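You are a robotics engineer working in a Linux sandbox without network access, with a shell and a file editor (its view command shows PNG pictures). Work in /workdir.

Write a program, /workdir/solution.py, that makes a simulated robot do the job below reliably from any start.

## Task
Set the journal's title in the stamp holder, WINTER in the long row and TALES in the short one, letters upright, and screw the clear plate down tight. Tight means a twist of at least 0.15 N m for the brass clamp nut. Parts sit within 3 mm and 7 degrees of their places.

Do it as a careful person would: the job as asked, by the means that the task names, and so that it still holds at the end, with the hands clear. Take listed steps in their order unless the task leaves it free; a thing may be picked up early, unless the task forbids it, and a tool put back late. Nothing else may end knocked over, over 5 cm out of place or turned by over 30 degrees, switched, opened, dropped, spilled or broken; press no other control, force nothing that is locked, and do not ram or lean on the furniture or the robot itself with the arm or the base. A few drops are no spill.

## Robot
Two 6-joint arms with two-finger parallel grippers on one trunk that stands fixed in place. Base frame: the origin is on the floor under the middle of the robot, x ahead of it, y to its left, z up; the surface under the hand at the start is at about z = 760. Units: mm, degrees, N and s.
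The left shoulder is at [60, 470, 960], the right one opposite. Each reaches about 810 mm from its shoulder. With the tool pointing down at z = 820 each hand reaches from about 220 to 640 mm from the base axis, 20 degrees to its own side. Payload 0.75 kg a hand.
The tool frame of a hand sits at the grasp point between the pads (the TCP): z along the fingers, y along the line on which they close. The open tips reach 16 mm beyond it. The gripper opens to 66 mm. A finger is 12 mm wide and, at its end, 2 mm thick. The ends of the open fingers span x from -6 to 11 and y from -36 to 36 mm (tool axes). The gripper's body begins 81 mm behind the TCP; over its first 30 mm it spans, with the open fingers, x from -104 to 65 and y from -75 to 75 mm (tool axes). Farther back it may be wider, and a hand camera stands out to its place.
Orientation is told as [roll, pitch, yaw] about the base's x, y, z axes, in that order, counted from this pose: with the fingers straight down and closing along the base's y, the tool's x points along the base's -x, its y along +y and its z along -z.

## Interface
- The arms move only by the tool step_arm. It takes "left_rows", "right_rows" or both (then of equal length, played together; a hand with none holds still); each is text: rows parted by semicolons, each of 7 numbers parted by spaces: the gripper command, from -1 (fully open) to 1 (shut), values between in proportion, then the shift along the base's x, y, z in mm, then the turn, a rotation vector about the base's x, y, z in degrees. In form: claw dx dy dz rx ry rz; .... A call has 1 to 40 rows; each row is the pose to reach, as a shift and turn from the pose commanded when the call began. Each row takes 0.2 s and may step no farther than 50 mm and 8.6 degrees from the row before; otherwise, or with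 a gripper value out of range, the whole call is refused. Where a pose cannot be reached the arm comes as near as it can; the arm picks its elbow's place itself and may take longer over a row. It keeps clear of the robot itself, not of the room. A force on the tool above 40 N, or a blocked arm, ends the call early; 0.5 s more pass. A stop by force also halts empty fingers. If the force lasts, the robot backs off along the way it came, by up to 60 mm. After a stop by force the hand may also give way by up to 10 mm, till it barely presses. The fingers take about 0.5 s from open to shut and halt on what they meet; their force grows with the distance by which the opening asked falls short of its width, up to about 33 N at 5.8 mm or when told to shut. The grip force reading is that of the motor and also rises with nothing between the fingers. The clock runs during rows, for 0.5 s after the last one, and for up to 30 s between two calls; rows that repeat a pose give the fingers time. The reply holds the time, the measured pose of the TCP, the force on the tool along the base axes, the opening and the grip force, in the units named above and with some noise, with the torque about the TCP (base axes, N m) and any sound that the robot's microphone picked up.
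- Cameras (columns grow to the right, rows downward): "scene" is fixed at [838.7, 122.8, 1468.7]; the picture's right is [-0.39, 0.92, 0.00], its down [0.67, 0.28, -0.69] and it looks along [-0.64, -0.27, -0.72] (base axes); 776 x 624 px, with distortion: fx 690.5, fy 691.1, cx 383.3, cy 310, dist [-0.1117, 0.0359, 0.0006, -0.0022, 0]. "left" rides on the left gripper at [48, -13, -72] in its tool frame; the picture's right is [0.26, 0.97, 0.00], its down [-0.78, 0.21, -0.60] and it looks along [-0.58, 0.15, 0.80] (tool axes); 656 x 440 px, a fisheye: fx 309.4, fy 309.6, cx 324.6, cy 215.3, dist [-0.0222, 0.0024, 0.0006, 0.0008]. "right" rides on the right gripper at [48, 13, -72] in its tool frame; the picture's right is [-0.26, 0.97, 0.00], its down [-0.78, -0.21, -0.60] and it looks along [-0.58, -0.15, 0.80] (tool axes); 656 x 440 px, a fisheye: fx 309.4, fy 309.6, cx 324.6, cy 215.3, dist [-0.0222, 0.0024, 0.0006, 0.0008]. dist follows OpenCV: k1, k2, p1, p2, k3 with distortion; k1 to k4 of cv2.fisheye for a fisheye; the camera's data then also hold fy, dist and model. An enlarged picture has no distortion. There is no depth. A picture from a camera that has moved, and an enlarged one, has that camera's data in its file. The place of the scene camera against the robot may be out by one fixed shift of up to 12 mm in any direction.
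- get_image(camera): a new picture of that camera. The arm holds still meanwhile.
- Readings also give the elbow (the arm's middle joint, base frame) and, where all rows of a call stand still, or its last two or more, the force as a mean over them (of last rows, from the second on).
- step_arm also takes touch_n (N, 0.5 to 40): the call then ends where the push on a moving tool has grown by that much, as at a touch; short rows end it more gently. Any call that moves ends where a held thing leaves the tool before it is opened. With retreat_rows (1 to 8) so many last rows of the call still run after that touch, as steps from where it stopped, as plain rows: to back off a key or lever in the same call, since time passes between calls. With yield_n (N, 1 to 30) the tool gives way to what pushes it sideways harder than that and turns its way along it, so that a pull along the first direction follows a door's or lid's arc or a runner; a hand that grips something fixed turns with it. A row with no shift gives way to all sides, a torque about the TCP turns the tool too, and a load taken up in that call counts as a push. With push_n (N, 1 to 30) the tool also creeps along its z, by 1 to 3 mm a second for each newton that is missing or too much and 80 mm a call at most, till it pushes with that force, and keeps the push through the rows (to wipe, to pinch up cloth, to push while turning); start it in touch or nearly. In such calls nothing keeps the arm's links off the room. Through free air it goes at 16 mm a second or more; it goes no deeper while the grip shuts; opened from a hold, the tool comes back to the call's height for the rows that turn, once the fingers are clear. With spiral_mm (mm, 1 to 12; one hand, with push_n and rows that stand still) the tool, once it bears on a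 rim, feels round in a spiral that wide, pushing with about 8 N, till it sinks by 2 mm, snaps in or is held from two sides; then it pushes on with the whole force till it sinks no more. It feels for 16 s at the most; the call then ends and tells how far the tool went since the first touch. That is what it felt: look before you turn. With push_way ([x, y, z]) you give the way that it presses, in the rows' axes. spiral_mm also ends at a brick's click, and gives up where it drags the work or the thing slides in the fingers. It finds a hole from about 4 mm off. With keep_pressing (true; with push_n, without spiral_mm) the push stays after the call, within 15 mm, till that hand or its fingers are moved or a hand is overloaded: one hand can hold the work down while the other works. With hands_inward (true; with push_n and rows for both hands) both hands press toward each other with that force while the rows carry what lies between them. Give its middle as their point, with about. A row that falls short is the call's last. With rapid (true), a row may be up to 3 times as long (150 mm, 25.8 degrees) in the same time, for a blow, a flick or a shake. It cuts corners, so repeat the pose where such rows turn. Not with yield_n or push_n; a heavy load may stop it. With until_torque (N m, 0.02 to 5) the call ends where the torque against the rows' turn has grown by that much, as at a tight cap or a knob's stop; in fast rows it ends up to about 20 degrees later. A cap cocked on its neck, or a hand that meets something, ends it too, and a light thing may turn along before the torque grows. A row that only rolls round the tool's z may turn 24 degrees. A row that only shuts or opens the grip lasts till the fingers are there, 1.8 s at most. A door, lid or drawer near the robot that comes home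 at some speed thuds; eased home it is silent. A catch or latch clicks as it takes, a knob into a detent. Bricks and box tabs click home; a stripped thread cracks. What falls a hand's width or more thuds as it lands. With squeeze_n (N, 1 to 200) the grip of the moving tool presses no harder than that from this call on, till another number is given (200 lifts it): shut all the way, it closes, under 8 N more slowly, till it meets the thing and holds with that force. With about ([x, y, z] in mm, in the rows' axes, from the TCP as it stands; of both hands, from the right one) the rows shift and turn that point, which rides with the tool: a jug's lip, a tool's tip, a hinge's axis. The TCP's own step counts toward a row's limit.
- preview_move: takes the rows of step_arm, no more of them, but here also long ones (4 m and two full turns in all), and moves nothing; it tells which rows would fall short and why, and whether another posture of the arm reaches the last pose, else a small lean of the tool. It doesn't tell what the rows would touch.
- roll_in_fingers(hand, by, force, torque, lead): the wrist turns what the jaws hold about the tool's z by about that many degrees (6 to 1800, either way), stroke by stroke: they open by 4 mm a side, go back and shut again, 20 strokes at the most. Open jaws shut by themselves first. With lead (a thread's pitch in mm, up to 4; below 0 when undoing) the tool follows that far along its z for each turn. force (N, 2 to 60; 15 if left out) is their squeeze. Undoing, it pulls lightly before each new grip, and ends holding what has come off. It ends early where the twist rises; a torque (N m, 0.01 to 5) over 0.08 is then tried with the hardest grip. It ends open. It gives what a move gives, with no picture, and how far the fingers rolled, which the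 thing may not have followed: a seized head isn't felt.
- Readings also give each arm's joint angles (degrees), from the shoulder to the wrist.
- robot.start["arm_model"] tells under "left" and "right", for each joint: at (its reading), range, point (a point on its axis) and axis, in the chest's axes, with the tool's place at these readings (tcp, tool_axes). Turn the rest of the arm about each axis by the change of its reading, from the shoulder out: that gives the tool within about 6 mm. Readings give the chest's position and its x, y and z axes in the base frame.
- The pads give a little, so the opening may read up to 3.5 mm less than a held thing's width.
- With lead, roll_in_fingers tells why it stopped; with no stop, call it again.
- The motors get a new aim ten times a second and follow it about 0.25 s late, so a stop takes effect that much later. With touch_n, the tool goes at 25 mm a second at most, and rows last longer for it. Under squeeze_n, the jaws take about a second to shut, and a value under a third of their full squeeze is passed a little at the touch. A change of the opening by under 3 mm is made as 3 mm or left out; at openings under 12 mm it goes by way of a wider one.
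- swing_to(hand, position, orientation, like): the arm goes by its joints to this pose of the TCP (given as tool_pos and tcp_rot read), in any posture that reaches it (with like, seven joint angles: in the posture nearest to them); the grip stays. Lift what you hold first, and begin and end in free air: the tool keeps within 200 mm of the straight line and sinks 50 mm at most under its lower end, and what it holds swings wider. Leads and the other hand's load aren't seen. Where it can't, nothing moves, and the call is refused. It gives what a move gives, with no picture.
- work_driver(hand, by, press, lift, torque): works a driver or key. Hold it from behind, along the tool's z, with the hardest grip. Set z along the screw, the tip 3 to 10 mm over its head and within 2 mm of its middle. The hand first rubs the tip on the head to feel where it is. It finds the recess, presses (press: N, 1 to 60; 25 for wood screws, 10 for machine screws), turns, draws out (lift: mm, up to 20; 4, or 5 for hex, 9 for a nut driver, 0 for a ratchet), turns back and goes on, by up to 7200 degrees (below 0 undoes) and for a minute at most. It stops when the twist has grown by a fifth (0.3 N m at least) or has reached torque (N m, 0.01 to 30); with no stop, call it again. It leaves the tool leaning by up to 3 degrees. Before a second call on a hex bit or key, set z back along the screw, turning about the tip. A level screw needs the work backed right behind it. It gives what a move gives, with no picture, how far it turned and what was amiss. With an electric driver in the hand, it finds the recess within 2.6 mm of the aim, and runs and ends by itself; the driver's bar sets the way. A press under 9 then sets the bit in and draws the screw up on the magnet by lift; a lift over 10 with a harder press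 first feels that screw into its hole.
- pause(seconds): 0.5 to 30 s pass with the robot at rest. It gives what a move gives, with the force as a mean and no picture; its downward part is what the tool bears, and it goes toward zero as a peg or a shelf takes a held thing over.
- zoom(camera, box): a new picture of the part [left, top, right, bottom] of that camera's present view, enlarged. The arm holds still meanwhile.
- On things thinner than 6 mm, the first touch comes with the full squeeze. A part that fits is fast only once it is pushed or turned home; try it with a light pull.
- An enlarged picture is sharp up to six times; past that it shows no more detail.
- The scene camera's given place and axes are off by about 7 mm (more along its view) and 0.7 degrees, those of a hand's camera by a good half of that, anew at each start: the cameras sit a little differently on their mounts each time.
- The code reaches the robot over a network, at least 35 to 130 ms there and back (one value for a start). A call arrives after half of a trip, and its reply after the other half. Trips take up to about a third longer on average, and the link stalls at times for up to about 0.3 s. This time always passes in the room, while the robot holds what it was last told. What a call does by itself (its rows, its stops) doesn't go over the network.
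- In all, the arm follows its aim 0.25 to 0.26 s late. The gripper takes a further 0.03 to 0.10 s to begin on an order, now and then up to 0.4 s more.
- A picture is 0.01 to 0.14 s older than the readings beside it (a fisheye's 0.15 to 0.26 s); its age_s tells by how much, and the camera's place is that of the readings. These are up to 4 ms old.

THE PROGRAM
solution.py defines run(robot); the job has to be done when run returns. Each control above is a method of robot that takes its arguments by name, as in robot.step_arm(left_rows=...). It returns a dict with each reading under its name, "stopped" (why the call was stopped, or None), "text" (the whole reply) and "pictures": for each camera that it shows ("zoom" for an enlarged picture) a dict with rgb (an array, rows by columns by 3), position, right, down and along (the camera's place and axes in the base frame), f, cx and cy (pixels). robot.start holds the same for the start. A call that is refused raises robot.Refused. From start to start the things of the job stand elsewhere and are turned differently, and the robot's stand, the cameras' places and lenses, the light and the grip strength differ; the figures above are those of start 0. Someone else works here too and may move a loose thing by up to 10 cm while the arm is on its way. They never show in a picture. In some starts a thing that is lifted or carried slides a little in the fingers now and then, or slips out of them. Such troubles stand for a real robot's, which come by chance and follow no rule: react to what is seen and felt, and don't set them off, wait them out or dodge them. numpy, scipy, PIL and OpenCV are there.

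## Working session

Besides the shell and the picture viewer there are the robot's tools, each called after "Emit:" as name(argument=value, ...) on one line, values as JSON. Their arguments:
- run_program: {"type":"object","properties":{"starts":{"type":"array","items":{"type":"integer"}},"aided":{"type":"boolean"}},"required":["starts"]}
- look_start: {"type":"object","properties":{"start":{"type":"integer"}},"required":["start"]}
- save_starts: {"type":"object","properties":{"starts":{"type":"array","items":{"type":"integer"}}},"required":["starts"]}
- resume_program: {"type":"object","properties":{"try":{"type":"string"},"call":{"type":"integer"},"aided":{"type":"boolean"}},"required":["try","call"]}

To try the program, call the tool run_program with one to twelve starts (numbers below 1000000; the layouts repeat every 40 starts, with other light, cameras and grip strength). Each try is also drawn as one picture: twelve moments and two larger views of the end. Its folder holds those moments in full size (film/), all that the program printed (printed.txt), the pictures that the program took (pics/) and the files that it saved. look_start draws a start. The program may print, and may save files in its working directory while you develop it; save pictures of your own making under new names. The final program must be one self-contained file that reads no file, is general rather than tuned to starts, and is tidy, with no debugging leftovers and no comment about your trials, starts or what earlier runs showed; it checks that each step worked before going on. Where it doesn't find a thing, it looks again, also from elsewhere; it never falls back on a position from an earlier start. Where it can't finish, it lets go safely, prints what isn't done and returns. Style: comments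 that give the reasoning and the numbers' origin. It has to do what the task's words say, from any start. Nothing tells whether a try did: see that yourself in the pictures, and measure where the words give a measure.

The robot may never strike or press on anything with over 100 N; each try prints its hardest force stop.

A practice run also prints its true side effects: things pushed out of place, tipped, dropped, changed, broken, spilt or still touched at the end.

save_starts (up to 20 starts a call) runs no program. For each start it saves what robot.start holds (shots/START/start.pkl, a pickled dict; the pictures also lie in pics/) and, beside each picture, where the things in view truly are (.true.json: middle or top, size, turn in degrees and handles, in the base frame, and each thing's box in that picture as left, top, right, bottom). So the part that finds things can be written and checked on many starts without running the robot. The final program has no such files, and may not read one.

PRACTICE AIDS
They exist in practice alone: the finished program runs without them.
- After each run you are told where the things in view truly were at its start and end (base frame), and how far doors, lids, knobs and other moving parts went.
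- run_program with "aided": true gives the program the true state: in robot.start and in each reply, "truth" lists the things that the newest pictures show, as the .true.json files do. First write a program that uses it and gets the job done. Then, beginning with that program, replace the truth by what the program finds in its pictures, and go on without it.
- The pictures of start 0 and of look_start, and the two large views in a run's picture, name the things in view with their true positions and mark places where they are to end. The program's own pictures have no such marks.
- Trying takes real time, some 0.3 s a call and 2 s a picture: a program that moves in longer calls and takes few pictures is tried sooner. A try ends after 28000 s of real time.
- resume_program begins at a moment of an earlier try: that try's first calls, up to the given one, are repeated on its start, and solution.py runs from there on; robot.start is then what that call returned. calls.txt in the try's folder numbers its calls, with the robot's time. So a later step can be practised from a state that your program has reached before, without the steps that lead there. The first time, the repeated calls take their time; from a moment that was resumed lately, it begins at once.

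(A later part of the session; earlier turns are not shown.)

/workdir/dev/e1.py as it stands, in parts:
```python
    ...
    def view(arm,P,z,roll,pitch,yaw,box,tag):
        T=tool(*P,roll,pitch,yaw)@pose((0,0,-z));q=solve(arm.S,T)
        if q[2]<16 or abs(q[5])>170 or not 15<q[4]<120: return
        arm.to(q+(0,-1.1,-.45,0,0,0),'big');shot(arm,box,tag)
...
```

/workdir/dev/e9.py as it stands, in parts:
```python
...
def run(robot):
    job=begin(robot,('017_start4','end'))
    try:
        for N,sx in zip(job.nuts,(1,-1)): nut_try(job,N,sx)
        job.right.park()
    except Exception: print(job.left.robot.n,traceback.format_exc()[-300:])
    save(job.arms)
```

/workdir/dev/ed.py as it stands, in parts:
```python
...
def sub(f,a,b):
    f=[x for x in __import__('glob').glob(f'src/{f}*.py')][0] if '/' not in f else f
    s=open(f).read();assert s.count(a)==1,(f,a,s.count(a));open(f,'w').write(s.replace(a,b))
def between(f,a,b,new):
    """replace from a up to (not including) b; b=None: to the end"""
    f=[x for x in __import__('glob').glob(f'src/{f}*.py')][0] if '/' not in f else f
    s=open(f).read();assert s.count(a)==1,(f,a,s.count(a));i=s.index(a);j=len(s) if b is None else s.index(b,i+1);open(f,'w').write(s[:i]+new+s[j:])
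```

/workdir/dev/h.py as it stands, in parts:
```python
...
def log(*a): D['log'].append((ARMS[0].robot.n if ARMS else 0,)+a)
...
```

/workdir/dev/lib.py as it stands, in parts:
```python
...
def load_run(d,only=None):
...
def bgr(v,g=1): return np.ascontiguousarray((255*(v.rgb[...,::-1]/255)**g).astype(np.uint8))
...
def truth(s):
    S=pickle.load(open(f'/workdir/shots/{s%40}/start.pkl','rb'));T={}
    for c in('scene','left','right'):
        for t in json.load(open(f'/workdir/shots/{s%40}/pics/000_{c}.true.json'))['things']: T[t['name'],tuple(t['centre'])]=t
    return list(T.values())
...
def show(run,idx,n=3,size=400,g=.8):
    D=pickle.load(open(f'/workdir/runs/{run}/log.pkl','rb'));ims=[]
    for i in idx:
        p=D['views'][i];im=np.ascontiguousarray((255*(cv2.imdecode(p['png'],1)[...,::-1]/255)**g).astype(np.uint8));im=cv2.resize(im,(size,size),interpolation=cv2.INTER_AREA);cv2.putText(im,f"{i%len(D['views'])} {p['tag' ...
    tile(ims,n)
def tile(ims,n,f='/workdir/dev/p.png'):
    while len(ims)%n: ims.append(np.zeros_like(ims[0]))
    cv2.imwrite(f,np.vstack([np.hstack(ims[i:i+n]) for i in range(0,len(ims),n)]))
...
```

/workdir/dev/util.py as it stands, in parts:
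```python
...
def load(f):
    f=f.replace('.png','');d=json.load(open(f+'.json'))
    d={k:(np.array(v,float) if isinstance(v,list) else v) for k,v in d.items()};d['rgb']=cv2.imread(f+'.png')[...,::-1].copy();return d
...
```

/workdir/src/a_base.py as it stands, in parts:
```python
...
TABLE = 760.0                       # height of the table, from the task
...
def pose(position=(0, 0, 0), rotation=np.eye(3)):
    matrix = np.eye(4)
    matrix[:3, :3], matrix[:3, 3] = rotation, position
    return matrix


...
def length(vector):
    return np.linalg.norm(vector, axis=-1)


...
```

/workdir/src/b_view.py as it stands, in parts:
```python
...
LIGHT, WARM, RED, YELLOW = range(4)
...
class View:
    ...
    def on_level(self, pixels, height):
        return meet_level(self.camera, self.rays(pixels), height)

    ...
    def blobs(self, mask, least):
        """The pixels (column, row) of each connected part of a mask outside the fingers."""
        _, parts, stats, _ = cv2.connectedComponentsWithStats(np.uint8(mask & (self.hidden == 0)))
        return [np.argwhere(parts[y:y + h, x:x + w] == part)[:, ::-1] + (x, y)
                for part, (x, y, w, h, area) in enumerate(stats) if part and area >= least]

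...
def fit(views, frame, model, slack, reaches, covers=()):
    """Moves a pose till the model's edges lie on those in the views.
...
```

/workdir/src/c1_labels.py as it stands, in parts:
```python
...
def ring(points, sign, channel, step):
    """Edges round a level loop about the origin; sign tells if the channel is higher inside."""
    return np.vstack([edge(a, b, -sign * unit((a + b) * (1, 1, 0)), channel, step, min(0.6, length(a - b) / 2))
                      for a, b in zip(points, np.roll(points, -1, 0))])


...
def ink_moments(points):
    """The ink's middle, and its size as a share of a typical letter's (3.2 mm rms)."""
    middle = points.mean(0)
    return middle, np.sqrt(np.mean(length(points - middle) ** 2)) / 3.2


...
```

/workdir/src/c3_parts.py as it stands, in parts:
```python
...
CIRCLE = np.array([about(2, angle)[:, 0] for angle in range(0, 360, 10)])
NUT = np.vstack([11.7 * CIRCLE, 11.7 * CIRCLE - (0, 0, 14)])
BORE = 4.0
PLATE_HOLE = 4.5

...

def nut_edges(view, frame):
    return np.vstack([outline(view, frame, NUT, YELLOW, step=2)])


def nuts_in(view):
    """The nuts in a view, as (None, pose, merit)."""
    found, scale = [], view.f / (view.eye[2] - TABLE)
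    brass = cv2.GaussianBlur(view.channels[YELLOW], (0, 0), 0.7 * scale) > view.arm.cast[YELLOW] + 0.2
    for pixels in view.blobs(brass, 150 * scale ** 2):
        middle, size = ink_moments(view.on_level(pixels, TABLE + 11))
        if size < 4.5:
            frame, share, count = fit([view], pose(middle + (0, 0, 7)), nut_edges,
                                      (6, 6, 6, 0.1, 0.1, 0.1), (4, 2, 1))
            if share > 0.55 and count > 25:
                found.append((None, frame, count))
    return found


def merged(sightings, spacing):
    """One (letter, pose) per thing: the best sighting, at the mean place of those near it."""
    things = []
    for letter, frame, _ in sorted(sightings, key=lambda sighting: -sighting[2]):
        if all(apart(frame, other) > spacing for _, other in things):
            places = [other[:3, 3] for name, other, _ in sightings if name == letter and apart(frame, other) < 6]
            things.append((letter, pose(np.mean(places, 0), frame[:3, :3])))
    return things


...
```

```bash
cd /workdir; cat src/e_plan.py src/f_job.py
```

```text
# ---------------------------------------------------------------- planning

class Obstacles:
    """Bodies taken as upright boxes that stand on the table.

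    A pose that clears them can be reached from straight above.
    """

    def __init__(self, bodies):
        boxes = [cv2.minAreaRect(body[:, :2].astype(np.float32)) for body in bodies]
        self.boxes = [(flat(*middle, body[:, 2].max(), yaw), np.divide(size, 2))
                      for body, (middle, size, yaw) in zip(bodies, boxes)]

    def gaps(self, points):
        gaps = np.full(len(points), 99.0)
        for frame, half in self.boxes:
            x, y, z = ((points - frame[:3, 3]) @ frame[:3, :3]).T
            gaps = np.minimum(gaps, np.maximum(np.maximum(abs(x) - half[0], abs(y) - half[1]), z))
        return gaps

    def clearance(self, tool, opening):
        points = at(tool, hand_points(opening))
        points = points[points[:, 2] < TABLE + STUD_TOP + 15]
        return min(self.gaps(points).min(initial=99), points[:, 2].min(initial=9999) - TABLE)


class Grasp:
    """How a hand holds a thing: the tool's pose in the thing's frame, and the width held."""

    def __init__(self, tool, width, across_row=False):
        self.tool, self.width, self.across_row = tool, width, across_row
        self.opening = min(width + 9, WIDE_OPEN)


def pinching(point, rotation):
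    return pose(point, rotation @ FINGERS_DOWN) @ pose(-PINCH)


# A stamp is pinched 13 mm under its top, so the tips end 11 mm over the holder's
# rails. Only a grip on its front and back leaves room for its neighbours in the
# row. Leaning the hand about the closing line adds reach, and at 45 degrees the same
# grip serves a lying and a standing stamp. One that lies close along something
# is taken by its ends.
STAMP_GRASPS = [Grasp(pinching((0, 0, -13), about(2, side) @ about(1, lean)), 14, side in (0, 180))
                for side in (0, 180, 90, 270)
                for lean in (0, -15, 15, 30, 45, 60, 75, 90, 105, 120, -75, -90, -105, -120)]
STAMP_GRASPS += [Grasp(pinching((0, 0, -21), about(1, -90) @ about(2, side) @ about(1, lean)), 42)
                 for side in (90, 270) for lean in (0, -15, 15, -30, 30)]


def effort(arm, grasp, frame, obstacles, most_lean=47):
    """How awkward a grasp is with the thing at that pose; infinite if it can't be done."""
    tool = frame @ grasp.tool
    lean = arc_of(-tool[2, 2])
    if lean > most_lean or not arm.reaches(tool):
        return np.inf
    room = obstacles.clearance(tool, grasp.opening)
    # With the elbow bent by under 55 degrees the shoulder sticks and slips by several mm.
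    stretch = max(0, 58 - arm.joints_for(tool)[2])
    return 0.2 * lean + 1.5 * max(0, 9 - room) + 0.5 * stretch + 0.1 * grasp.width if room > 3 else np.inf


def cheapest(options):
    """The least costly of some (cost, ...) tuples, or None if none is possible."""
    best = min(options, key=lambda option: option[0], default=(np.inf,))
    return best if best[0] < np.inf else None


class Planner:
    """Chooses the next move of one stamp, as (cost, arm, grasp, goal pose).

    Only the right arm reaches the holder, and only with the stamp upright and held by
    its front and back. Other stamps go there by way of free spots on the table.
    """

    def __init__(self, arms, obstacles, table):
        self.arms, self.obstacles, self.table = arms, obstacles, table

    def rests(self, upright):
        """Poses on free table, at the spots that are least out of reach for both arms."""
        points, room = self.table
        points = points[np.minimum(room, self.obstacles.gaps(points)) > (26 if upright else 36)]
        reach = np.max([length(points - arm.shoulder) for arm in self.arms], 0)
        spots = []
        for point in points[np.argsort(reach)]:
            if len(spots) < 14 and all(length(point - spot) > 30 for spot in spots):
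                spots.append(point)
        return [flat(x, y, TABLE + 42, yaw) if upright else lying(x, y, TABLE + 7, yaw)
                for x, y, _ in spots for yaw in range(0, 360, 30)]

    def move(self, frame, goals, onward=lambda goal: 0):
        """The best move from a pose to one of some goals; onward(goal) is the cost from there."""
        later = functools.cache(lambda index: onward(goals[index]))
        starts = [(effort(arm, grasp, frame, self.obstacles), arm, grasp)
                  for arm in self.arms for grasp in STAMP_GRASPS]
        best = (np.inf,)
        for cost, arm, grasp in sorted(starts, key=lambda start: start[0]):
            for index, goal in enumerate(goals):
                if cost < best[0] and cost + later(index) < best[0]:
                    total = cost + later(index) + effort(arm, grasp, goal, self.obstacles)
                    best = cheapest([best, (total, arm, grasp, goal)]) or best
        return cheapest([best])

    def last_move(self, goal):
        """A function that gives the best single move from any pose to that goal."""
        arm = self.arms[1]
        ends = [(effort(arm, grasp, goal, self.obstacles, 32), grasp)
                for grasp in STAMP_GRASPS if grasp.across_row]
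        return lambda frame: cheapest((cost + effort(arm, grasp, frame, self.obstacles), arm, grasp, goal)
                                      for cost, grasp in ends if cost < np.inf)

    def to_pocket(self, frame, pocket):
        return self.last_move(pocket)(frame)

    def toward_pocket(self, frame, pocket):
        last = self.last_move(pocket)
        return self.move(frame, self.rests(True), lambda rest: (last(rest) or [np.inf])[0])

    def stand_up(self, frame):
        def out_of_reach(rest):
            return 0.1 * max(0, length(rest[:3, 3] - self.arms[1].shoulder) - 540)

        def standing_up(rest):
            return min(effort(arm, grasp, rest, self.obstacles) + 5 * (arm is self.arms[0])
                       for arm in self.arms for grasp in STAMP_GRASPS if abs(grasp.tool[2, 2] + 0.7) < 0.1)
        return (self.move(frame, self.rests(True), out_of_reach)
                or self.move(frame, self.rests(False), standing_up))
# ---------------------------------------------------------------- the job

class Stamp:
    def __init__(self, letter, frame):
        self.letter, self.frame = letter, frame

    def is_at(self, letter, goal):
        """Well inside the task's 3 mm and 7 degrees, once it has been seen from close by."""
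        period = 180 if letter in TURNABLE else 360
        return (self.letter == letter and apart(self.frame, goal) < 4.5
                and self.frame[2, 3] < goal[2, 3] + 2.5
                and abs(wrapped(yaw_of(self.frame) - yaw_of(goal), period)) < 6)


class Job:
    def __init__(self, robot):
        self.arms = self.left, self.right = Arm(robot, "left"), Arm(robot, "right")
        self.holder = self.rack = self.plate = self.table = self.working = None
        self.stamps, self.nuts, self.surveys = [], [], 0

    # ------------------------------------------------------------ looking

    def use(self, arm):
        """The arms share the middle of the table, so the idle one keeps to its side."""
        if self.working not in (None, arm):
            self.working.park()
        self.working = arm
        return arm

    def look_at(self, arm, point, distance, heading, box=WIDE):
        """A view of a point, with the heading nearest to that one which can be reached."""
        headings = heading + np.array([0, 30, -30, 60, -60, 90, -90, 120, -120, 150, -150, 180])
        tool = next(arm.vantages(np.asarray(point, float), distance, headings), None)
        if tool is None:
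            return []
        self.use(arm).travel(tool)
        return [arm.look(box)]

    def scan(self):
        """Views of all the table within reach, from other places and sides each time."""
        views = []
        for arm in self.arms:
            arm.opening, side = WIDE_OPEN, np.sign(arm.shoulder[1])
            for row, x in enumerate((300, 420, 540)):
                line = np.arange(-560, 270, 160) + 80 * ((row + self.surveys) % 2)
                for y in line[(side * line > -100) & (line < 270)][::(-1) ** row]:
                    heading = 90 * abs((len(views) + self.surveys) % 6 - 3) - 135
                    views += self.look_at(arm, (x, y, TABLE + 30), 230, heading)
        self.surveys += 1
        return views

    def survey(self):
        """Takes stock of everything afresh."""
        views = self.scan()
        if self.table is None and calibrate(self.arms, views) > 1:
            raise Trouble("the hand cameras' pictures do not agree on the table")
        self.table = open_table(views)
        standing = merged([found for view in views for found in standing_stamps(view)], 14)
        frames = [frame for _, frame in standing]
        fallen = merged([found for view in views for found in lying_stamps(view, frames)], 10)
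        # From this far heights are good to a few mm only, so take the nearest that can be.
        self.stamps = [Stamp(letter, raised(frame, min(0, TABLE + 48 - frame[2, 3]))) for letter, frame in standing]
        self.stamps += [Stamp(None, raised(frame, TABLE + 7 - frame[2, 3]) if frame[2, 3] < TABLE + 12 else frame)
                        for _, frame in fallen]
        self.nuts = [frame for _, frame in merged([found for view in views for found in nuts_in(view)], 20)]
        self.rack = find_rack(views, frames) if frames else None
        self.plate = find_plate(views, (400, -350), 300)
        self.find_holder(views)

    def find_holder(self, views):
        known = [] if self.holder is None else [self.holder]
        for frame in known + [spot_holder(views, (430, -170), 230)[0]]:
            close = [view for heading in (0, 90, -90)
                     for view in self.look_at(self.right, at(frame, (0, 0, RAILS)), 175, heading)]
            if self.measure_holder(close, frame, 4):
                return
        raise Trouble("the stamp holder was not found")

    def measure_holder(self, views, near, reach, covers=()):
        """Brings the holder's pose up to date, if the views show it near that pose."""
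        standing = [stamp.frame for stamp in self.stamps]
        frame, contrast = fit_holder(views, near, reach, [*covers, *(at(near, stud) for stud in STUDS),
                                                         *(at(frame, STAMP) for frame in standing)])
        # In place the contrast is about 0.1.
        if contrast < 0.06:
            return False
        filled = [(x, y) for _, x, y in TITLE if any(apart(near @ pose((x, y, 0)), other) < 5 for other in standing)]
        if filled:
            # Set stamps hide the creases across the rows, but their labels do as well.
            shifted, _, count = fit(views, frame, label_edges(filled), (4, *[0.01] * 5), (4, 2, 1), covers)
            frame = shifted if count > 25 else frame
        NOTE("local", contrast, inverse(near) @ frame)
        self.holder = frame
        return True

    def obstacles(self, *others):
        """Everything known on the table, but for the things at those poses."""
        things = ([(stamp.frame, STAMP) for stamp in self.stamps] + [(nut, NUT) for nut in self.nuts]
                  + [(self.holder, part) for part in HOLDER] + [(self.rack, RACK), (self.plate, PLATE)])
        return Obstacles([at(frame, body) for frame, body in things
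                          if frame is not None and not any(frame is other for other in others)])

    # ------------------------------------------------------------ handling

    def take(self, arm, frame, grasp, depth):
        """Picks up a thing whose top the tips pass by that depth; returns its pose in the hand."""
        goal, arm.opening = frame @ grasp.tool, grasp.opening
        arm.settle(raised(goal, depth + 8), tolerance=1.2)
        if arm.lower(goal, 6) > 4:
            raise Trouble("the fingers met something on their way down")
        arm.grip(0)
        # The pads give, so the opening reads up to 3.5 mm short.
        if not -3.5 < arm.width - grasp.width < 2:
            raise Trouble(f"the fingers shut to {arm.width:.0f} mm, not to {grasp.width}")
        along = at(inverse(arm.tool) @ goal, PINCH) - PINCH
        arm.glide((raised(arm.aim, 22), 4))
        return pose(along * (1, 0, 1)) @ inverse(grasp.tool)

    def let_go(self, arm, opening):
        arm.grip(opening)
        arm.glide((raised(arm.aim, 18), 4), (raised(arm.aim, 36), 8))

    # ------------------------------------------------------------ the letters

    def pockets(self):
        return [(letter, self.holder @ pose((x, y, FLOOR + 42))) for letter, x, y in TITLE]

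    def next_move(self):
        """The simplest move that brings the title on, as (stamp, move); None when it is set."""
        pockets = self.pockets()
        loose = [stamp for stamp in self.stamps if not any(stamp.is_at(*pocket) for pocket in pockets)]
        empty = [pocket for pocket in pockets if not any(stamp.is_at(*pocket) for stamp in self.stamps)]
        if not empty:
            return None
        wanted = [(stamp, goal) for letter, goal in empty for stamp in loose if stamp.letter == letter]

        def planner(stamp):
            return Planner(self.arms, self.obstacles(stamp.frame), self.table)

        def is_free(goal, stamp):
            return self.obstacles(stamp.frame, self.holder).gaps(at(goal, [(0, 0, -30)]))[0] > 7

        for stamp, move in itertools.chain(
                ((stamp, planner(stamp).to_pocket(stamp.frame, goal)) for stamp, goal in wanted if is_free(goal, stamp)),
                ((stamp, planner(stamp).toward_pocket(stamp.frame, goal)) for stamp, goal in wanted
                 if not planner(stamp).to_pocket(stamp.frame, goal) or apart(stamp.frame, self.holder) < 70),
                ((stamp, planner(stamp).stand_up(stamp.frame)) for stamp in loose if stamp.letter is None)):
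            if move:
                return stamp, move
        raise Trouble("no stamp was found, or could be reached, for " + " ".join(letter for letter, _ in empty))

    def sight(self, stamp, view, near):
        """Brings a stamp's pose up to date from a view, in which it should be near a pose."""
        others = [other.frame for other in self.stamps if other is not stamp and other.letter]
        found = lying_stamps(view, others) if is_lying(near) else standing_stamps(view)
        found = [(letter, frame) for letter, frame, _ in found if apart(frame, near) < 9]
        if not found:
            raise Trouble(f"a stamp ({stamp.letter or 'lying'}) is not where it should be")
        stamp.letter, stamp.frame = found[0]

    def move_stamp(self, stamp, arm, grasp, goal):
        letter, planned = stamp.letter, stamp.frame
        self.use(arm).opening = 50
        if is_lying(planned):
            heading = yaw_of(planned @ grasp.tool) + 180
            self.sight(stamp, *self.look_at(arm, middle_of(planned), 160, heading, CLOSE), planned)
            arm.travel(raised(stamp.frame @ grasp.tool, 65))
        else:
            arm.travel(raised(planned @ grasp.tool, 38))
            self.sight(stamp, arm.look(CLOSE), planned)
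            if letter in TURNABLE and abs(wrapped(yaw_of(stamp.frame) - yaw_of(planned))) > 90:
                stamp.frame = stamp.frame @ flat(0, 0, 0, 180)
        if stamp.letter != letter or length(turn_of(planned[:3, :3].T @ stamp.frame[:3, :3])) > 8:
            return
        arm.grip(grasp.opening)
        held = self.take(arm, stamp.frame, grasp, 13)
        self.stamps.remove(stamp)
        if apart(goal, self.holder) < 60:
            goal = self.insert(arm, held, inverse(self.holder) @ goal)
        else:
            self.set_down(arm, held, goal)
        self.let_go(arm, grasp.opening)
        stamp.frame = goal
        self.stamps.append(stamp)
        if not is_lying(goal):
            self.sight(stamp, arm.look(CLOSE), goal)

    def in_hand(self, view, held):
        frame = held_stamp(view, view.tool @ held)
        if frame is None:
            raise Trouble("the stamp's label is not to be seen in the fingers")
        return inverse(view.tool) @ frame

    def set_down(self, arm, held, rest):
        arm.travel(raised(rest @ inverse(held), 30))
        if not is_lying(rest):
            held = self.in_hand(arm.look(CLOSE), held)
        goal = rest @ inverse(held)
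        arm.glide((raised(goal, 22), 4), (raised(goal, 10), 4))
        if arm.lower(raised(goal, -10), 3) > 17:
            raise Trouble("the stamp met something above the table")

    def insert(self, arm, held, place):
        """Puts the held stamp down to the floor of a pocket; returns the pocket's pose."""
        for _ in range(4):
            # From here the foot clears the set stamps by 16 mm, even if it has slid.
            arm.travel(raised(self.holder @ place @ inverse(held), 58))
            view = arm.look(CLOSE)
            held = self.in_hand(view, held)
            NOTE("held", held)
            if not self.measure_holder([view], self.holder, 3, [at(view.tool @ held, STAMP)]):
                self.find_holder(self.scan())
                continue
            goal, foot = self.holder @ place @ inverse(held), at(held, (0, 0, -42))
            # The gap to a neighbour is 3 mm; the pocket's rim is RAILS - FLOOR above the goal.
            arm.settle(raised(goal, 49), foot, 1.5)
            if arm.lower(raised(goal, RAILS - FLOOR + 12), 7) < 3:
                arm.settle(raised(goal, RAILS - FLOOR + 6), foot)
                left = arm.lower(goal)
                # The rubber foot is narrower than the wood, which may catch on the rim.
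                for radius in (1.5, 2.2, 3):
                    if 4 < left < RAILS - FLOOR - 2.5:
                        arm.stir(radius)
                        left = arm.lower(goal)
                        NOTE("stir", radius, left)
                if left < 6:
                    return self.holder @ place
            arm.glide((raised(arm.aim, 20), 4))
        raise Trouble("a stamp does not go into its pocket")

    def set_letters(self):
        for _ in range(60):
            step = self.next_move()
            if step is None:
                return
            stamp, (_, arm, grasp, goal) = step
            self.move_stamp(stamp, arm, grasp, goal)
        raise Trouble("the stamps do not stay where they are put")
```

```bash
cd /workdir/dev; cat h.py lib.py ed.py e7.py e9.py build.py
```

```text
import pickle,traceback,time,sys
np.set_printoptions(precision=2,suppress=True,linewidth=200)
D=dict(views=[],log=[],calls=[]);TAG=['']
def _who():
    f=sys._getframe(2);o=[]
    while f and len(o)<6:
        if f.f_code.co_filename==_who.__code__.co_filename and f.f_code.co_name not in('g','look','<listcomp>','<genexpr>','send','run','look_at'): o.append(f.f_code.co_name)
        f=f.f_back
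    return o
class Proxy:
    def __init__(s,r,n=0): s.r=r;s.start=r.start;s.Refused=r.Refused;s.n=n
    def __getattr__(s,k):
        f=getattr(s.r,k)
        def g(**a):
            r=f(**a);s.n+=1
            if k=='zoom': s.pic=r['pictures']['zoom']
            D['calls'].append((s.n,k,{x:y for x,y in r.items() if x not in('pictures','text','truth')},r['text'] if k not in('step_arm','zoom','pause') or r.get('stopped') or len(r)>20 else '',r.get('truth') if k=='zoom' else None,_who(),{a_.side:a_.aim for a_ in ARMS},{a_.side:(a_.trim.copy(),a_.command) for a_ in ARMS}));return r
        return g
ARMS=[]
_look=Arm.look
def look(a,box=WIDE):
    v=_look(a,box);w=_who();D['views'].append(dict(png=cv2.imencode('.png',a.robot.pic['rgb'])[1],f=v.f,cx=v.centre[0],cy=v.centre[1],side=a.side,joints=v.joints,width=v.width,tag=w[0] if w else '',extra=dict(call=a.robot.n,who=w)));return v
Arm.look=look
def log(*a): D['log'].append((ARMS[0].robot.n if ARMS else 0,)+a)
NOTE=log
def save(arms):
    D['cal']={a.side:(a.errors,a.mount) for a in arms};D['cast']={a.side:a.cast for a in arms};pickle.dump(D,open('log.pkl','wb'))
def _state(o): return {k:v for k,v in vars(o).items() if k not in('robot','arms','left','right','working','stamps')}
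def snap(job,name):
    D.setdefault('snaps',{})[name]=copy.deepcopy(dict(n=job.left.robot.n,job=_state(job),arms=[_state(a) for a in job.arms],working=job.working and job.working.side,stamps=[vars(s) for s in job.stamps]))
def begin(robot,resume=None):
    """resume=(run folder, snap name)"""
    if resume:
        E=pickle.load(open(f'/workdir/runs/{resume[0]}/log.pkl','rb'));S=E['snaps'][resume[1]];D['start']=E['start']
        p=Proxy(robot,S['n']);p.start=E['start'];job=Job(p);vars(job).update(S['job'])
        for a,s in zip(job.arms,S['arms']): vars(a).update(s);a.read(robot.start)
        job.working={'left':job.left,'right':job.right,None:None}[S['working']];job.stamps=[]
        for s in S['stamps']: job.stamps.append(Stamp(None,None));vars(job.stamps[-1]).update(s)
    else:
        D['start']={k:v for k,v in robot.start.items() if k!='pictures'};job=Job(Proxy(robot))
    ARMS[:]=job.arms;return job
_ms=Job.move_stamp
def move_stamp(job,stamp,arm,grasp,goal):
    snap(job,job.left.robot.n);log('move',stamp.letter,arm.side,stamp.frame,grasp.tool,goal);_ms(job,stamp,arm,grasp,goal);log('moved',stamp.letter,stamp.frame,goal)
Job.move_stamp=move_stamp
import glob,pickle,json,sys,time
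for _f in sorted(glob.glob('/workdir/src/*.py')): exec(compile(open(_f).read(),_f,'exec'))
sys.path.insert(0,'/workdir/dev');from mont import mont
np.set_printoptions(precision=2,suppress=True,linewidth=200)
class Fake: pass
def load_run(d,only=None):
    D=pickle.load(open(glob.glob(f'/workdir/runs/{d}')[0]+'/log.pkl','rb'));r=Fake();r.start=D['start'];A={s:Arm(r,s) for s in('left','right')};V=[]
    for s in A:
        if np.ndim(D['cal'][s][0])==2: A[s].errors,A[s].mount=D['cal'][s]
    for i,p in enumerate(D['views']):
        if only and not only(i,p): continue
        if 'rgb' not in p: p=dict(p,rgb=cv2.imdecode(p['png'],1))
        a=A[p['side']];a.joints,a.width=p['joints'],p['width'];v=View(p,a);v.rgb=p['rgb'];v.tag=p['tag'];v.extra=p.get('extra');v.index=i;V.append(v)
    for s in A:
        if 'cast' in D and len(D['cast'][s])==4: A[s].cast=D['cast'][s]
        elif V: A[s].cast=table_colour([v for v in V if v.arm is A[s]] or V)
    return D,A,V
def bgr(v,g=1): return np.ascontiguousarray((255*(v.rgb[...,::-1]/255)**g).astype(np.uint8))
def dots(im,v,P,col=(0,255,0),s=1,r=1):
    for p in v.pixels(np.asarray(P,float).reshape(-1,3)): cv2.circle(im,tuple(np.clip(((p+.5)*s-.5)*8,-1e5,1e5).round().astype(int).tolist()),int(8*r),col,-1,16,3)
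    return im
def truth(s):
    S=pickle.load(open(f'/workdir/shots/{s%40}/start.pkl','rb'));T={}
    for c in('scene','left','right'):
        for t in json.load(open(f'/workdir/shots/{s%40}/pics/000_{c}.true.json'))['things']: T[t['name'],tuple(t['centre'])]=t
    return list(T.values())
def align(s,V):
    """rigid map from true base frame to the calibrated one, from labels"""
    tr=[t for t in truth(s) if t['name'].startswith('letter') and t['name'].endswith('stamp') and not t['tilt']];P=[];Q=[]
    for v in V:
        for k,T,sc in standing_stamps(v):
            c=min(tr,key=lambda t:length(t['centre'][:2]-T[:2,3]));p=np.add(c['centre'],(0,0,21))
            if length(p[:2]-T[:2,3])<16 and c['name'][7].upper()==k: P.append(p);Q.append(v.on_level(v.pixels(T[None,:3,3]),p[2])[0])
    x=least_squares(lambda x:(at(flat(x[0],x[1],0,x[2]),P)-Q).ravel(),np.zeros(3),loss='soft_l1').x;return flat(x[0],x[1],0,x[2])
HOLD=lambda s:flat({20:490,22:490,38:490,28:540}.get(s%40,440),min([-240,-190,-140,-90],key=lambda y:abs(y-235-[t for t in truth(s) if 'plate' in t['name']][0]['centre'][1])),760,-90)
def show(run,idx,n=3,size=400,g=.8):
    D=pickle.load(open(f'/workdir/runs/{run}/log.pkl','rb'));ims=[]
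    for i in idx:
        p=D['views'][i];im=np.ascontiguousarray((255*(cv2.imdecode(p['png'],1)[...,::-1]/255)**g).astype(np.uint8));im=cv2.resize(im,(size,size),interpolation=cv2.INTER_AREA);cv2.putText(im,f"{i%len(D['views'])} {p['tag']} c{p['extra']['call']}",(4,14),0,.45,(0,255,255),1);ims.append(im)
    tile(ims,n)
def tile(ims,n,f='/workdir/dev/p.png'):
    while len(ims)%n: ims.append(np.zeros_like(ims[0]))
    cv2.imwrite(f,np.vstack([np.hstack(ims[i:i+n]) for i in range(0,len(ims),n)]))
def calls(run,a,b=None):
    D,A,_=load_run(run,lambda i,p:False);C=[c for c in D['calls'] if a<=c[0]<=(b or 1e9)] if a>0 else D['calls'][a:];last={}
    for n,k,r,t,_,w,aim,*_ in C:
        o=[]
        for s in A:
            if s+'_tool_pos' not in r: continue
            A[s].read(r);T=A[s].tool
            if aim[s] is not None and (s not in last or length(last[s]-T[:3,3])>.15 or k=='zoom' and s==last.get('s')): o.append(f"{s[0]} {T[:3,3].round(1)} d{(T[:3,3]-aim[s][:3,3]).round(1)} rot{length(turn_of(T[:3,:3].T@aim[s][:3,:3])):.1f} w{A[s].width} F{r[s+'_ft_force']}");last['s']=s
            last[s]=T[:3,3]
        if k!='pause': print(n,k[:4],r.get('time',''),'/'.join(w[:3]),*o,r.get('stopped') or '')
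def jl(run,a,b,side='right'):
    D,A,_=load_run(run,lambda i,p:False);A=A[side];pq=pc=None
    for n,k,r,t,_,w,aim,cm in D['calls']:
        if a<=n<=b and k=='step_arm':
            A.read(r);q=A.joints;c=cm[side][1];tg=A.joints_for(aim[side])+cm[side][0]
            if pq is not None: print(n,w[1][:6],'dtg',(tg-pq[1])[[0,1,2,4]],'dq',(q-pq[0])[[0,1,2,4]],'q-tg',(q-tg)[[0,1,2,4]],'dz %.1f'%(A.tool[2,3]-aim[side][2,3]),r[side+'_ft_force'])
            else: print('q',q,'lever z',A.levers(q,(0,0,0))[:,2],'droop',q-A.command_for(q,0),'fric',A.command_for(q,1)-A.command_for(q,0))
            pq=q,tg
import os
os.chdir('/workdir')
def sub(f,a,b):
    f=[x for x in __import__('glob').glob(f'src/{f}*.py')][0] if '/' not in f else f
    s=open(f).read();assert s.count(a)==1,(f,a,s.count(a));open(f,'w').write(s.replace(a,b))
def between(f,a,b,new):
    """replace from a up to (not including) b; b=None: to the end"""
    f=[x for x in __import__('glob').glob(f'src/{f}*.py')][0] if '/' not in f else f
    s=open(f).read();assert s.count(a)==1,(f,a,s.count(a));i=s.index(a);j=len(s) if b is None else s.index(b,i+1);open(f,'w').write(s[:i]+new+s[j:])
def plate_try(job):
    a=job.use(job.right);a.opening=66;P=job.plate
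    V=[v for x in(-60,60) for h in(-90,90) for v in job.look_at(a,at(P,(x,0,0)),150,h)]
    P,sh,n=fit(V,P,plate_edges,(4,4,4,.1,.1,3),(3,1.5,.7));log('plate',P,sh,n);job.plate=P
    for N in job.nuts:
        job.look_at(a,N[:3,3],130,0,CLOSE)
    goal=job.holder@pose((0,0,FLOOR+48))
    G=[Grasp(pinching((0,0,-7),about(2,s)@about(1,l)),54) for s in(0,180) for l in(0,15,-15)]
    o=job.obstacles(job.plate);o2=Obstacles([])
    c,g,P,goal=cheapest((effort(a,g,P@flat(0,0,0,t),o)+effort(a,g,goal,o2),g,P@flat(0,0,0,t),goal) for g in G for t in(0,180));log('grasp',c,g.tool,P,goal)
    a.travel(raised(P@g.tool,45));a.look();snap(job,'plate')
    held=job.take(a,P,g,7);log('held',held);a.look();a.travel(overhead(a.aim));a.look()
    T=goal@inverse(held);a.travel(raised(T,45));a.look();a.settle(raised(T,25),held[:3,3],.7,.3);a.look();snap(job,'over')
    left=a.lower(T);log('left',left);a.look()
    for r in(2,3):
        if left>3: a.stir(r);left=a.lower(T);log('left',left);a.look()
    job.let_go(a,66);a.look();snap(job,'plated')
    for x in(-75,75):
        for h in(0,-90): job.look_at(a,at(goal,(x,0,0)),130,h,CLOSE)
    a.park();snap(job,'end')
def run(robot):
    job=begin(robot)
    try:
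        for a in job.arms: a.anchor();a.park()
        job.survey();snap(job,'survey');print('survey',job.left.reply['time'],''.join(s.letter or '_' for s in job.stamps),len(job.nuts),job.rack is not None,job.plate is not None)
        job.set_letters();snap(job,'letters');print('letters',job.left.robot.n)
        plate_try(job)
    except Exception: print(job.left.robot.n,traceback.format_exc()[-300:])
    save(job.arms)
def extra(r): return [l for l in r['text'].split('\n') if not l.startswith(('left_','chest','right_joint','right_elbow','right_tcp'))]
def nut_try(job,N,sx):
    a=job.use(job.right);a.opening=50;S=job.holder@pose((sx*STUD_X,0,FLOOR+48+14))
    yaw=yaw_of(job.holder)+(180 if sx<0 else 0)
    T=min((pose(N[:3,3],about(2,y)@FINGERS_DOWN) for y in range(0,360,30)),key=lambda T:abs(a.solve(T)[5]))
    a.travel(raised(T,45));v=a.look(CLOSE);N=min((f for _,f,_ in nuts_in(v)),key=lambda f:apart(f,N));log('nut',N)
    G=Grasp(pose((0,0,16.2-11),T[:3,:3]),23.4);N=pose(N[:3,3]);a.grip(G.opening);held=job.take(a,N,G,11);log('held',held,a.width);a.look(CLOSE)
    T=next(T for T in(pose(S[:3,3],about(2,yaw+d)@FINGERS_DOWN) for d in(0,30,-30,60,-60,90,-90,180)) if a.reaches(T));T=pose(S[:3,3],T[:3,:3]@held[:3,:3])@inverse(held)
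    a.travel(raised(T,50));a.look();a.look(CLOSE);a.settle(raised(T,19),held[:3,3],.6);a.look(CLOSE);snap(job,f'over{sx}')
    left=a.lower(T,3);a.look(CLOSE);print('left %.1f'%left,a.width,(a.tool@held)[:3,3]-S[:3,3]);snap(job,f'on{sx}')
    for k in range(4):
        r=a.robot.roll_in_fingers(hand='right',by=1440,force=15,torque=.25,lead=1.);a.read(r);print(extra(r),(a.tool@held)[:3,3]-S[:3,3]);a.look(CLOSE)
        if r['stopped']: break
    a.opening=a.width;a.anchor();job.let_go(a,50);a.look(CLOSE)
def run(robot):
    job=begin(robot,('017_start4','end'))
    try:
        for N,sx in zip(job.nuts,(1,-1)): nut_try(job,N,sx)
        job.right.park()
    except Exception: print(job.left.robot.n,traceback.format_exc()[-300:])
    save(job.arms)
import sys,re
out=[]
for f in sys.argv[1:]:
    out.append(re.sub(r'^from (vis|lab|kin0|geo|see|arm|parts|job) import \*\n','',open(f).read(),flags=re.M))
open('/workdir/solution.py','w').write('\n'.join(out))
```

```bash
cd /workdir/dev; cat > t_n.py <<'E'
from lib import *
D=pickle.load(open('/workdir/runs/017_start4/log.pkl','rb'))
n=len(D['views']);print(n,[(i,p['tag']) for i,p in enumerate(D['views'])][-20:])
show('017_start4',list(range(n-18,n)),6,300)
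E
python3 t_n.py
```

```text
76 [(56, 'move_stamp'), (57, 'insert'), (58, 'move_stamp'), (59, 'plate_try'), (60, 'plate_try'), (61, 'plate_try'), (62, 'plate_try'), (63, 'plate_try'), (64, 'plate_try'), (65, 'plate_try'), (66, 'plate_try'), (67, 'plate_try'), (68, 'plate_try'), (69, 'plate_try'), (70, 'plate_try'), (71, 'plate_try'), (72, 'plate_try'), (73, 'plate_try'), (74, 'plate_try'), (75, 'plate_try')]
```

View /workdir/dev/p.png

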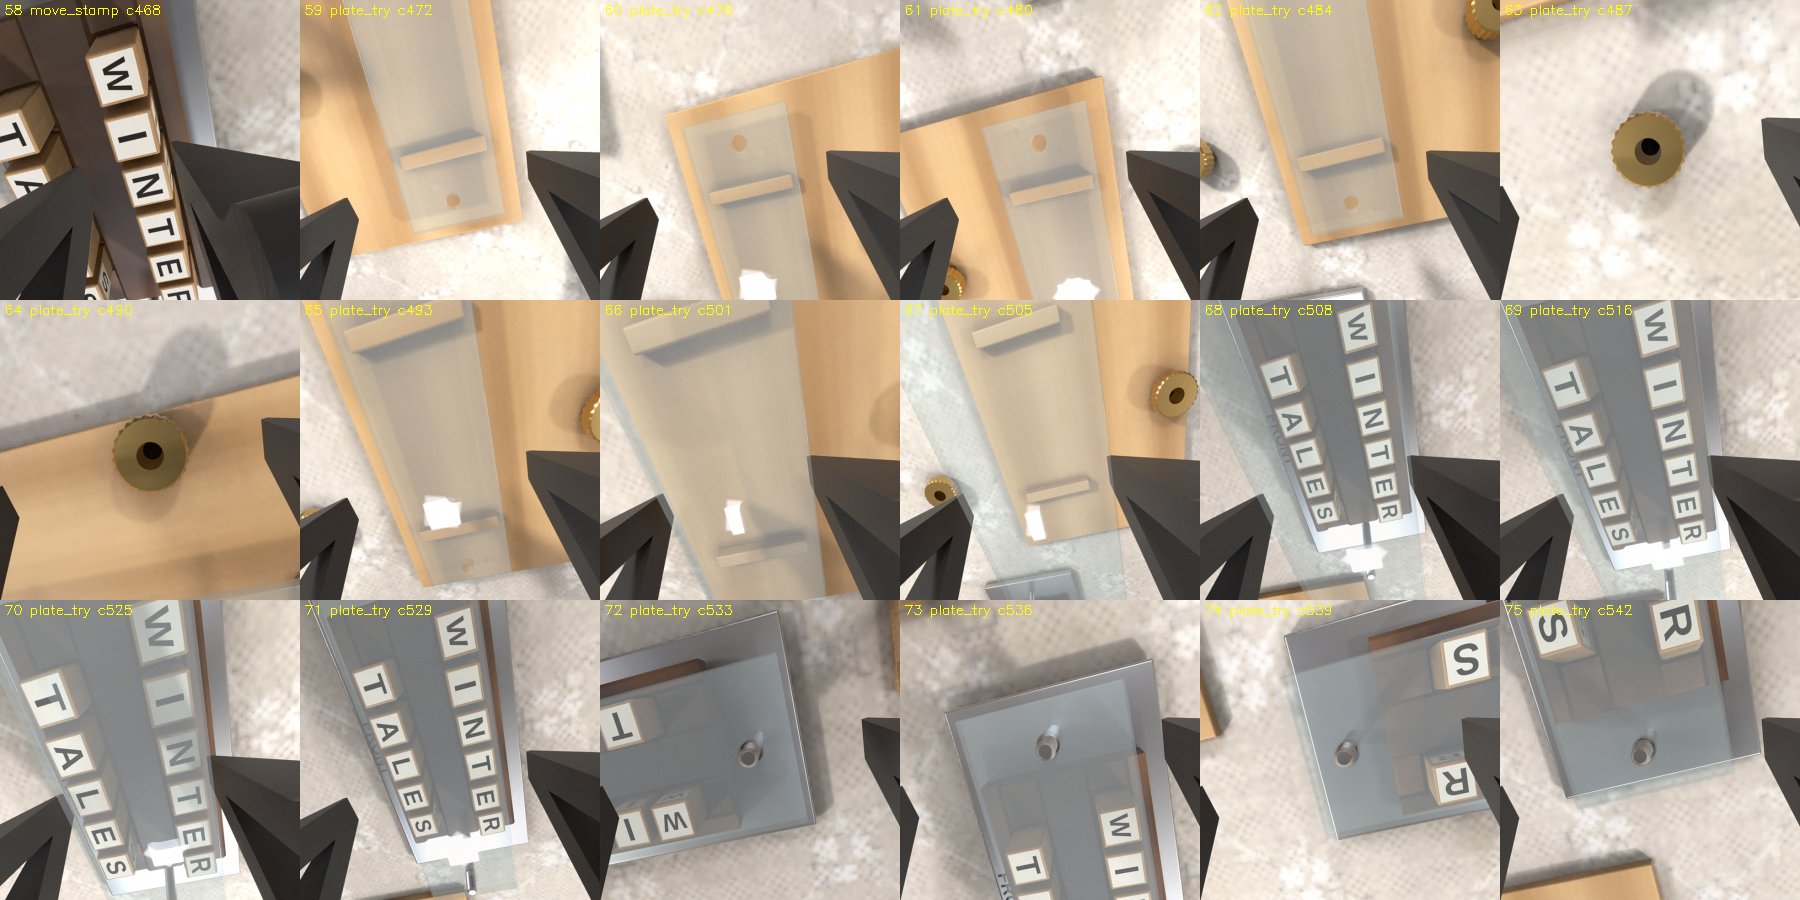

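```bash
cd /workdir/dev; cat > t_n.py <<'E'
from lib import *
ims=[]
for run,idx in(('017_start4',(63,64)),('018_start4',(0,)),('017_start1',None)):
    if idx is None:
        D=pickle.load(open(f'/workdir/runs/{run}/log.pkl','rb'));i0=[i for i,p in enumerate(D['views']) if p['tag']=='plate_try'][0];idx=(i0+4,i0+5)
    D,A,V=load_run(run,lambda i,p:i in idx)
    for v in V:
        scale = v.f / (v.eye[2] - TABLE)
        y=cv2.GaussianBlur(v.channels[YELLOW], (0, 0), 0.7 * scale)-v.arm.cast[YELLOW]
        b=max(v.blobs(y>.2,50),key=len);c=b.mean(0).astype(int)
        r=130;im=cv2.getRectSubPix(bgr(v,.8),(2*r,2*r),tuple(map(float,c)));ch=[cv2.getRectSubPix(x,(2*r,2*r),tuple(map(float,c))) for x in (v.channels[YELLOW]-v.arm.cast[YELLOW],v.channels[WARM]-v.arm.cast[WARM])]
        ims.append(np.vstack([cv2.resize(i,(340,340)) for i in [im,cv2.cvtColor(np.clip(128+ch[0]*250,0,255).astype(np.uint8),8),cv2.cvtColor(np.clip(60+ch[1]*150,0,255).astype(np.uint8),8)]]))
tile(ims,5)
E
python3 t_n.py
```

```text
(no output)
```

View /workdir/dev/p.png

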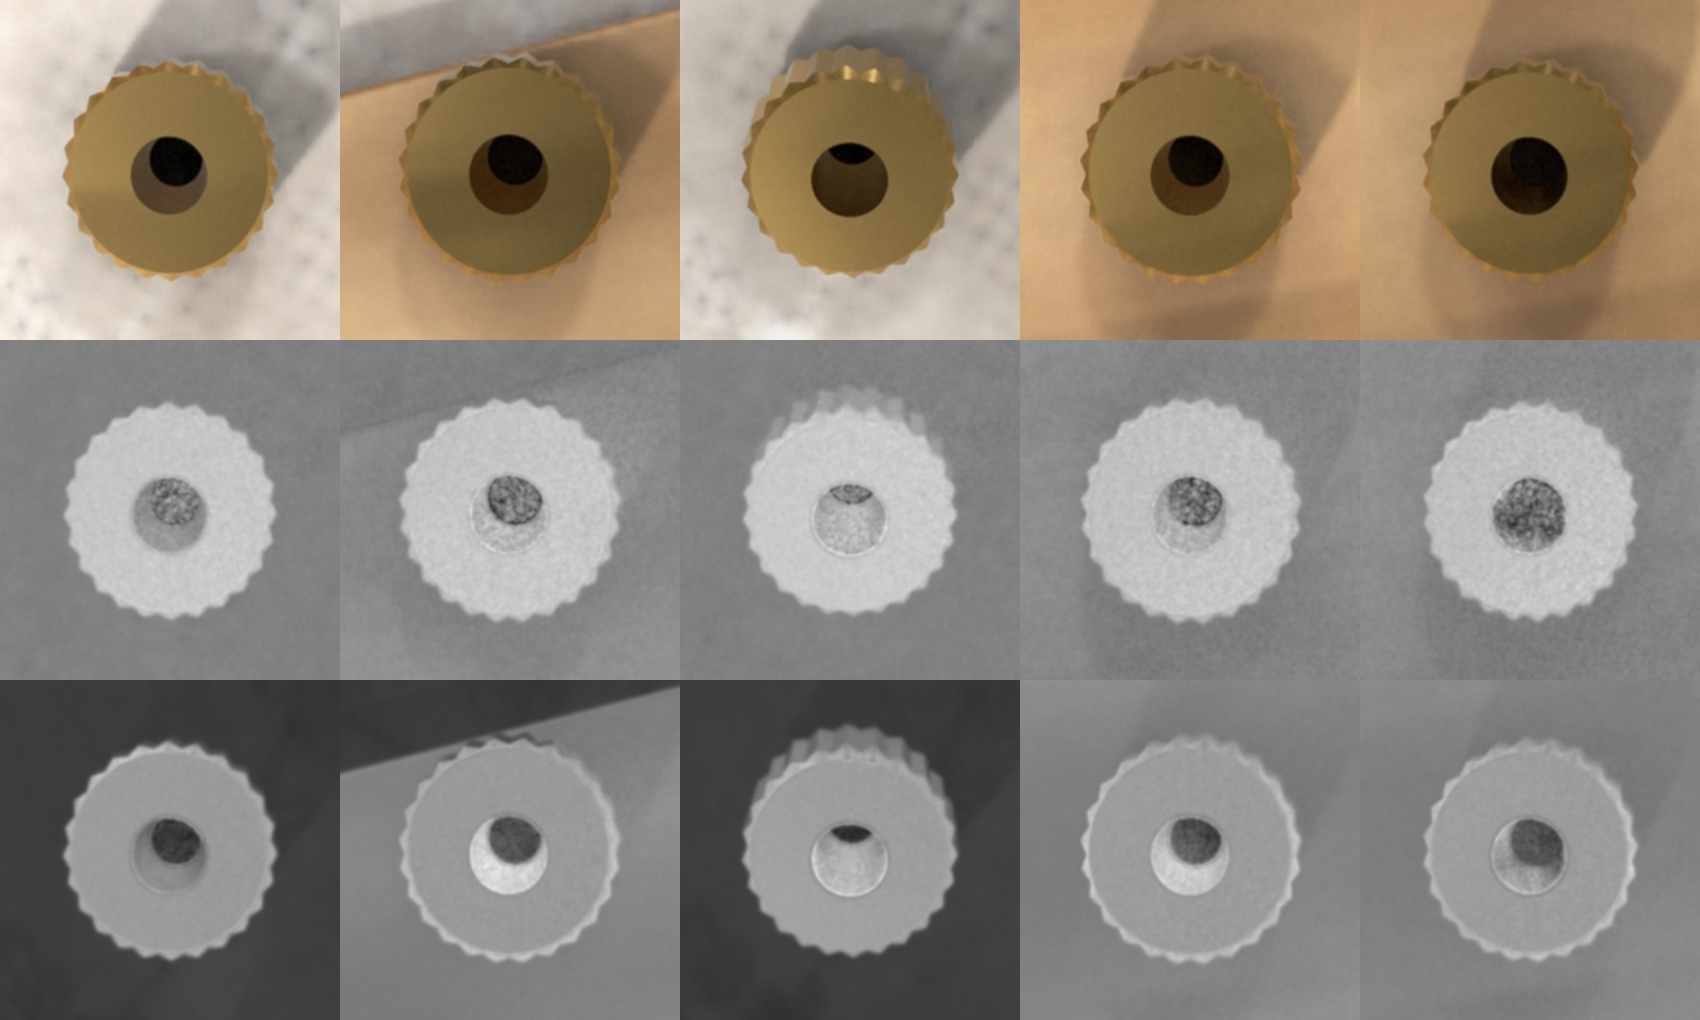

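```bash
cd /workdir/dev; cat > t_n.py <<'E'
from lib import *
def NE(rb,ro): return np.vstack([ring(rb*CIRCLE,-1,LIGHT,1),ring(ro*CIRCLE-(0,0,1),1,YELLOW,1.5)])
for run,idx in(('017_start4',(63,64)),('018_start4',(0,)),('017_start1',None)):
    if idx is None:
        D=pickle.load(open(f'/workdir/runs/{run}/log.pkl','rb'));i0=[i for i,p in enumerate(D['views']) if p['tag']=='plate_try'][0];idx=(i0+4,i0+5)
    D,A,V=load_run(run,lambda i,p:i in idx)
    for v in V:
        scale = v.f / (v.eye[2] - TABLE)
        y=cv2.GaussianBlur(v.channels[YELLOW], (0, 0), 0.7 * scale)-v.arm.cast[YELLOW]
        b=max(v.blobs(y>.2,50),key=len)
        m,s=ink_moments(v.on_level(b,TABLE+16))
        o=[]
        for E in(NE(4.25,11.6),ring(4.25*CIRCLE,-1,LIGHT,1),ring(11.6*CIRCLE-(0,0,1),1,YELLOW,1.5)):
            f,sh,n=fit([v],pose(m),lambda v,f:E,(6,6,8,.1,.1,.1),(3,2,1,.6));o+=[f[:3,3],round(sh,2),n]
        print(run,round(s,2),*o,round(length(v.eye-m)))
for s in(4,1): print([t['centre'] for t in truth(s) if 'nut' in t['name']])
E
python3 t_n.py
```

```text
017_start4 2.64 [ 481.21 -445.24  777.25] 0.82 59 [ 481.36 -445.38  775.91] 0.97 35 [ 481.17 -445.18  777.69] 0.67 24 130
017_start4 2.77 [ 312.5  -472.86  784.51] 0.82 59 [ 312.51 -472.88  784.33] 1.0 36 [ 312.52 -472.85  784.96] 0.67 24 134
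018_start4 2.56 [ 480.47 -444.86  776.76] 0.85 61 [ 480.87 -444.99  775.7 ] 1.0 36 [ 480.12 -444.73  777.63] 0.67 24 130
017_start1 2.78 [ 321.12 -353.09  784.19] 0.82 59 [ 321.17 -353.12  783.79] 1.0 36 [ 321.06 -352.95  785.55] 0.69 25 134
017_start1 2.82 [ 318.77 -405.08  783.97] 0.82 59 [ 318.83 -405.13  783.46] 1.0 36 [ 318.69 -404.95  784.94] 0.61 22 138
[[476.0, -443.0, 767.0], [306.0, -471.0, 775.0]]
[[318.0, -355.0, 775.0], [315.0, -407.0, 775.0]]
```

```bash
cd /workdir/dev; python3 - <<'E'
from ed import *
between('c3','def nut_edges(view, frame):','def merged','''def nut_edges(view, frame):
    """The dark bore and the knurled rim of the top; the nut's side mirrors its surroundings."""
    return NUT_EDGES


def nuts_in(view):
    """The nuts in a view, as (None, pose, merit)."""
    found, scale = [], view.f / (view.eye[2] - TABLE)
    brass = cv2.GaussianBlur(view.channels[YELLOW], (0, 0), 0.7 * scale) > view.arm.cast[YELLOW] + 0.2
    for pixels in view.blobs(brass, 150 * scale ** 2):
        middle, size = ink_moments(view.on_level(pixels, TABLE + 16))
        if size < 4.5:
            frame, share, count = fit([view], pose(middle), nut_edges, (6, 6, 8, 0.1, 0.1, 0.1), (4, 2, 1, 0.6))
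            if share > 0.6 and count > 35:
                found.append((None, frame, count))
    return found


''')
sub('c3','BORE = 4.0\n','NUT_EDGES = np.vstack([ring(4.3 * CIRCLE, -1, LIGHT, 1), ring(11.8 * CIRCLE - (0, 0, 1), 1, YELLOW, 3)])\n')
E
cat > t_n.py <<'E'
from lib import *
for run in('017_start4','017_start1','017_start0','017_start3'):
    D,A,V=load_run(run,lambda i,p:p['tag']=='scan');s=int(run.split('start')[1])
    print(run,[t['centre'] for t in truth(s) if 'nut' in t['name']])
    for v in V:
        for _,f,n in nuts_in(v): print('  ',v.index,f[:3,3],n)
E
python3 t_n.py; python3 build.py ../src/*.py h.py e9.py
```

```text
017_start4 [[476.0, -443.0, 767.0], [306.0, -471.0, 775.0]]
   7 [ 312.28 -473.93  783.73] 67
   8 [ 312.38 -472.95  782.35] 71
   14 [ 481.04 -444.6   775.06] 64
   15 [ 481.6  -445.21  772.23] 72
   15 [ 309.26 -472.97  776.97] 55
   17 [ 481.5  -445.75  772.97] 72
017_start1 [[318.0, -355.0, 775.0], [315.0, -407.0, 775.0]]
   7 [ 320.03 -402.42  776.84] 48
   8 [ 321.38 -353.6   781.74] 72
   8 [ 318.75 -405.39  782.7 ] 71
   14 [ 321.01 -354.09  780.64] 59
   15 [ 315.83 -404.56  777.25] 48
017_start0 [[325.0, -346.0, 775.0], [338.0, -418.0, 775.0]]
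   7 [ 338.14 -414.53  782.03] 65
   8 [ 325.05 -342.21  780.76] 72
   8 [ 338.44 -415.41  779.3 ] 63
   14 [ 323.28 -343.52  777.13] 57
017_start3 [[315.0, -439.0, 775.0], [475.0, -519.0, 767.0]]
   7 [ 311.27 -442.43  784.21] 70
   8 [ 311.7  -441.37  782.49] 70
   15 [ 471.32 -524.82  774.69] 72
   16 [ 470.97 -524.87  773.29] 69
```

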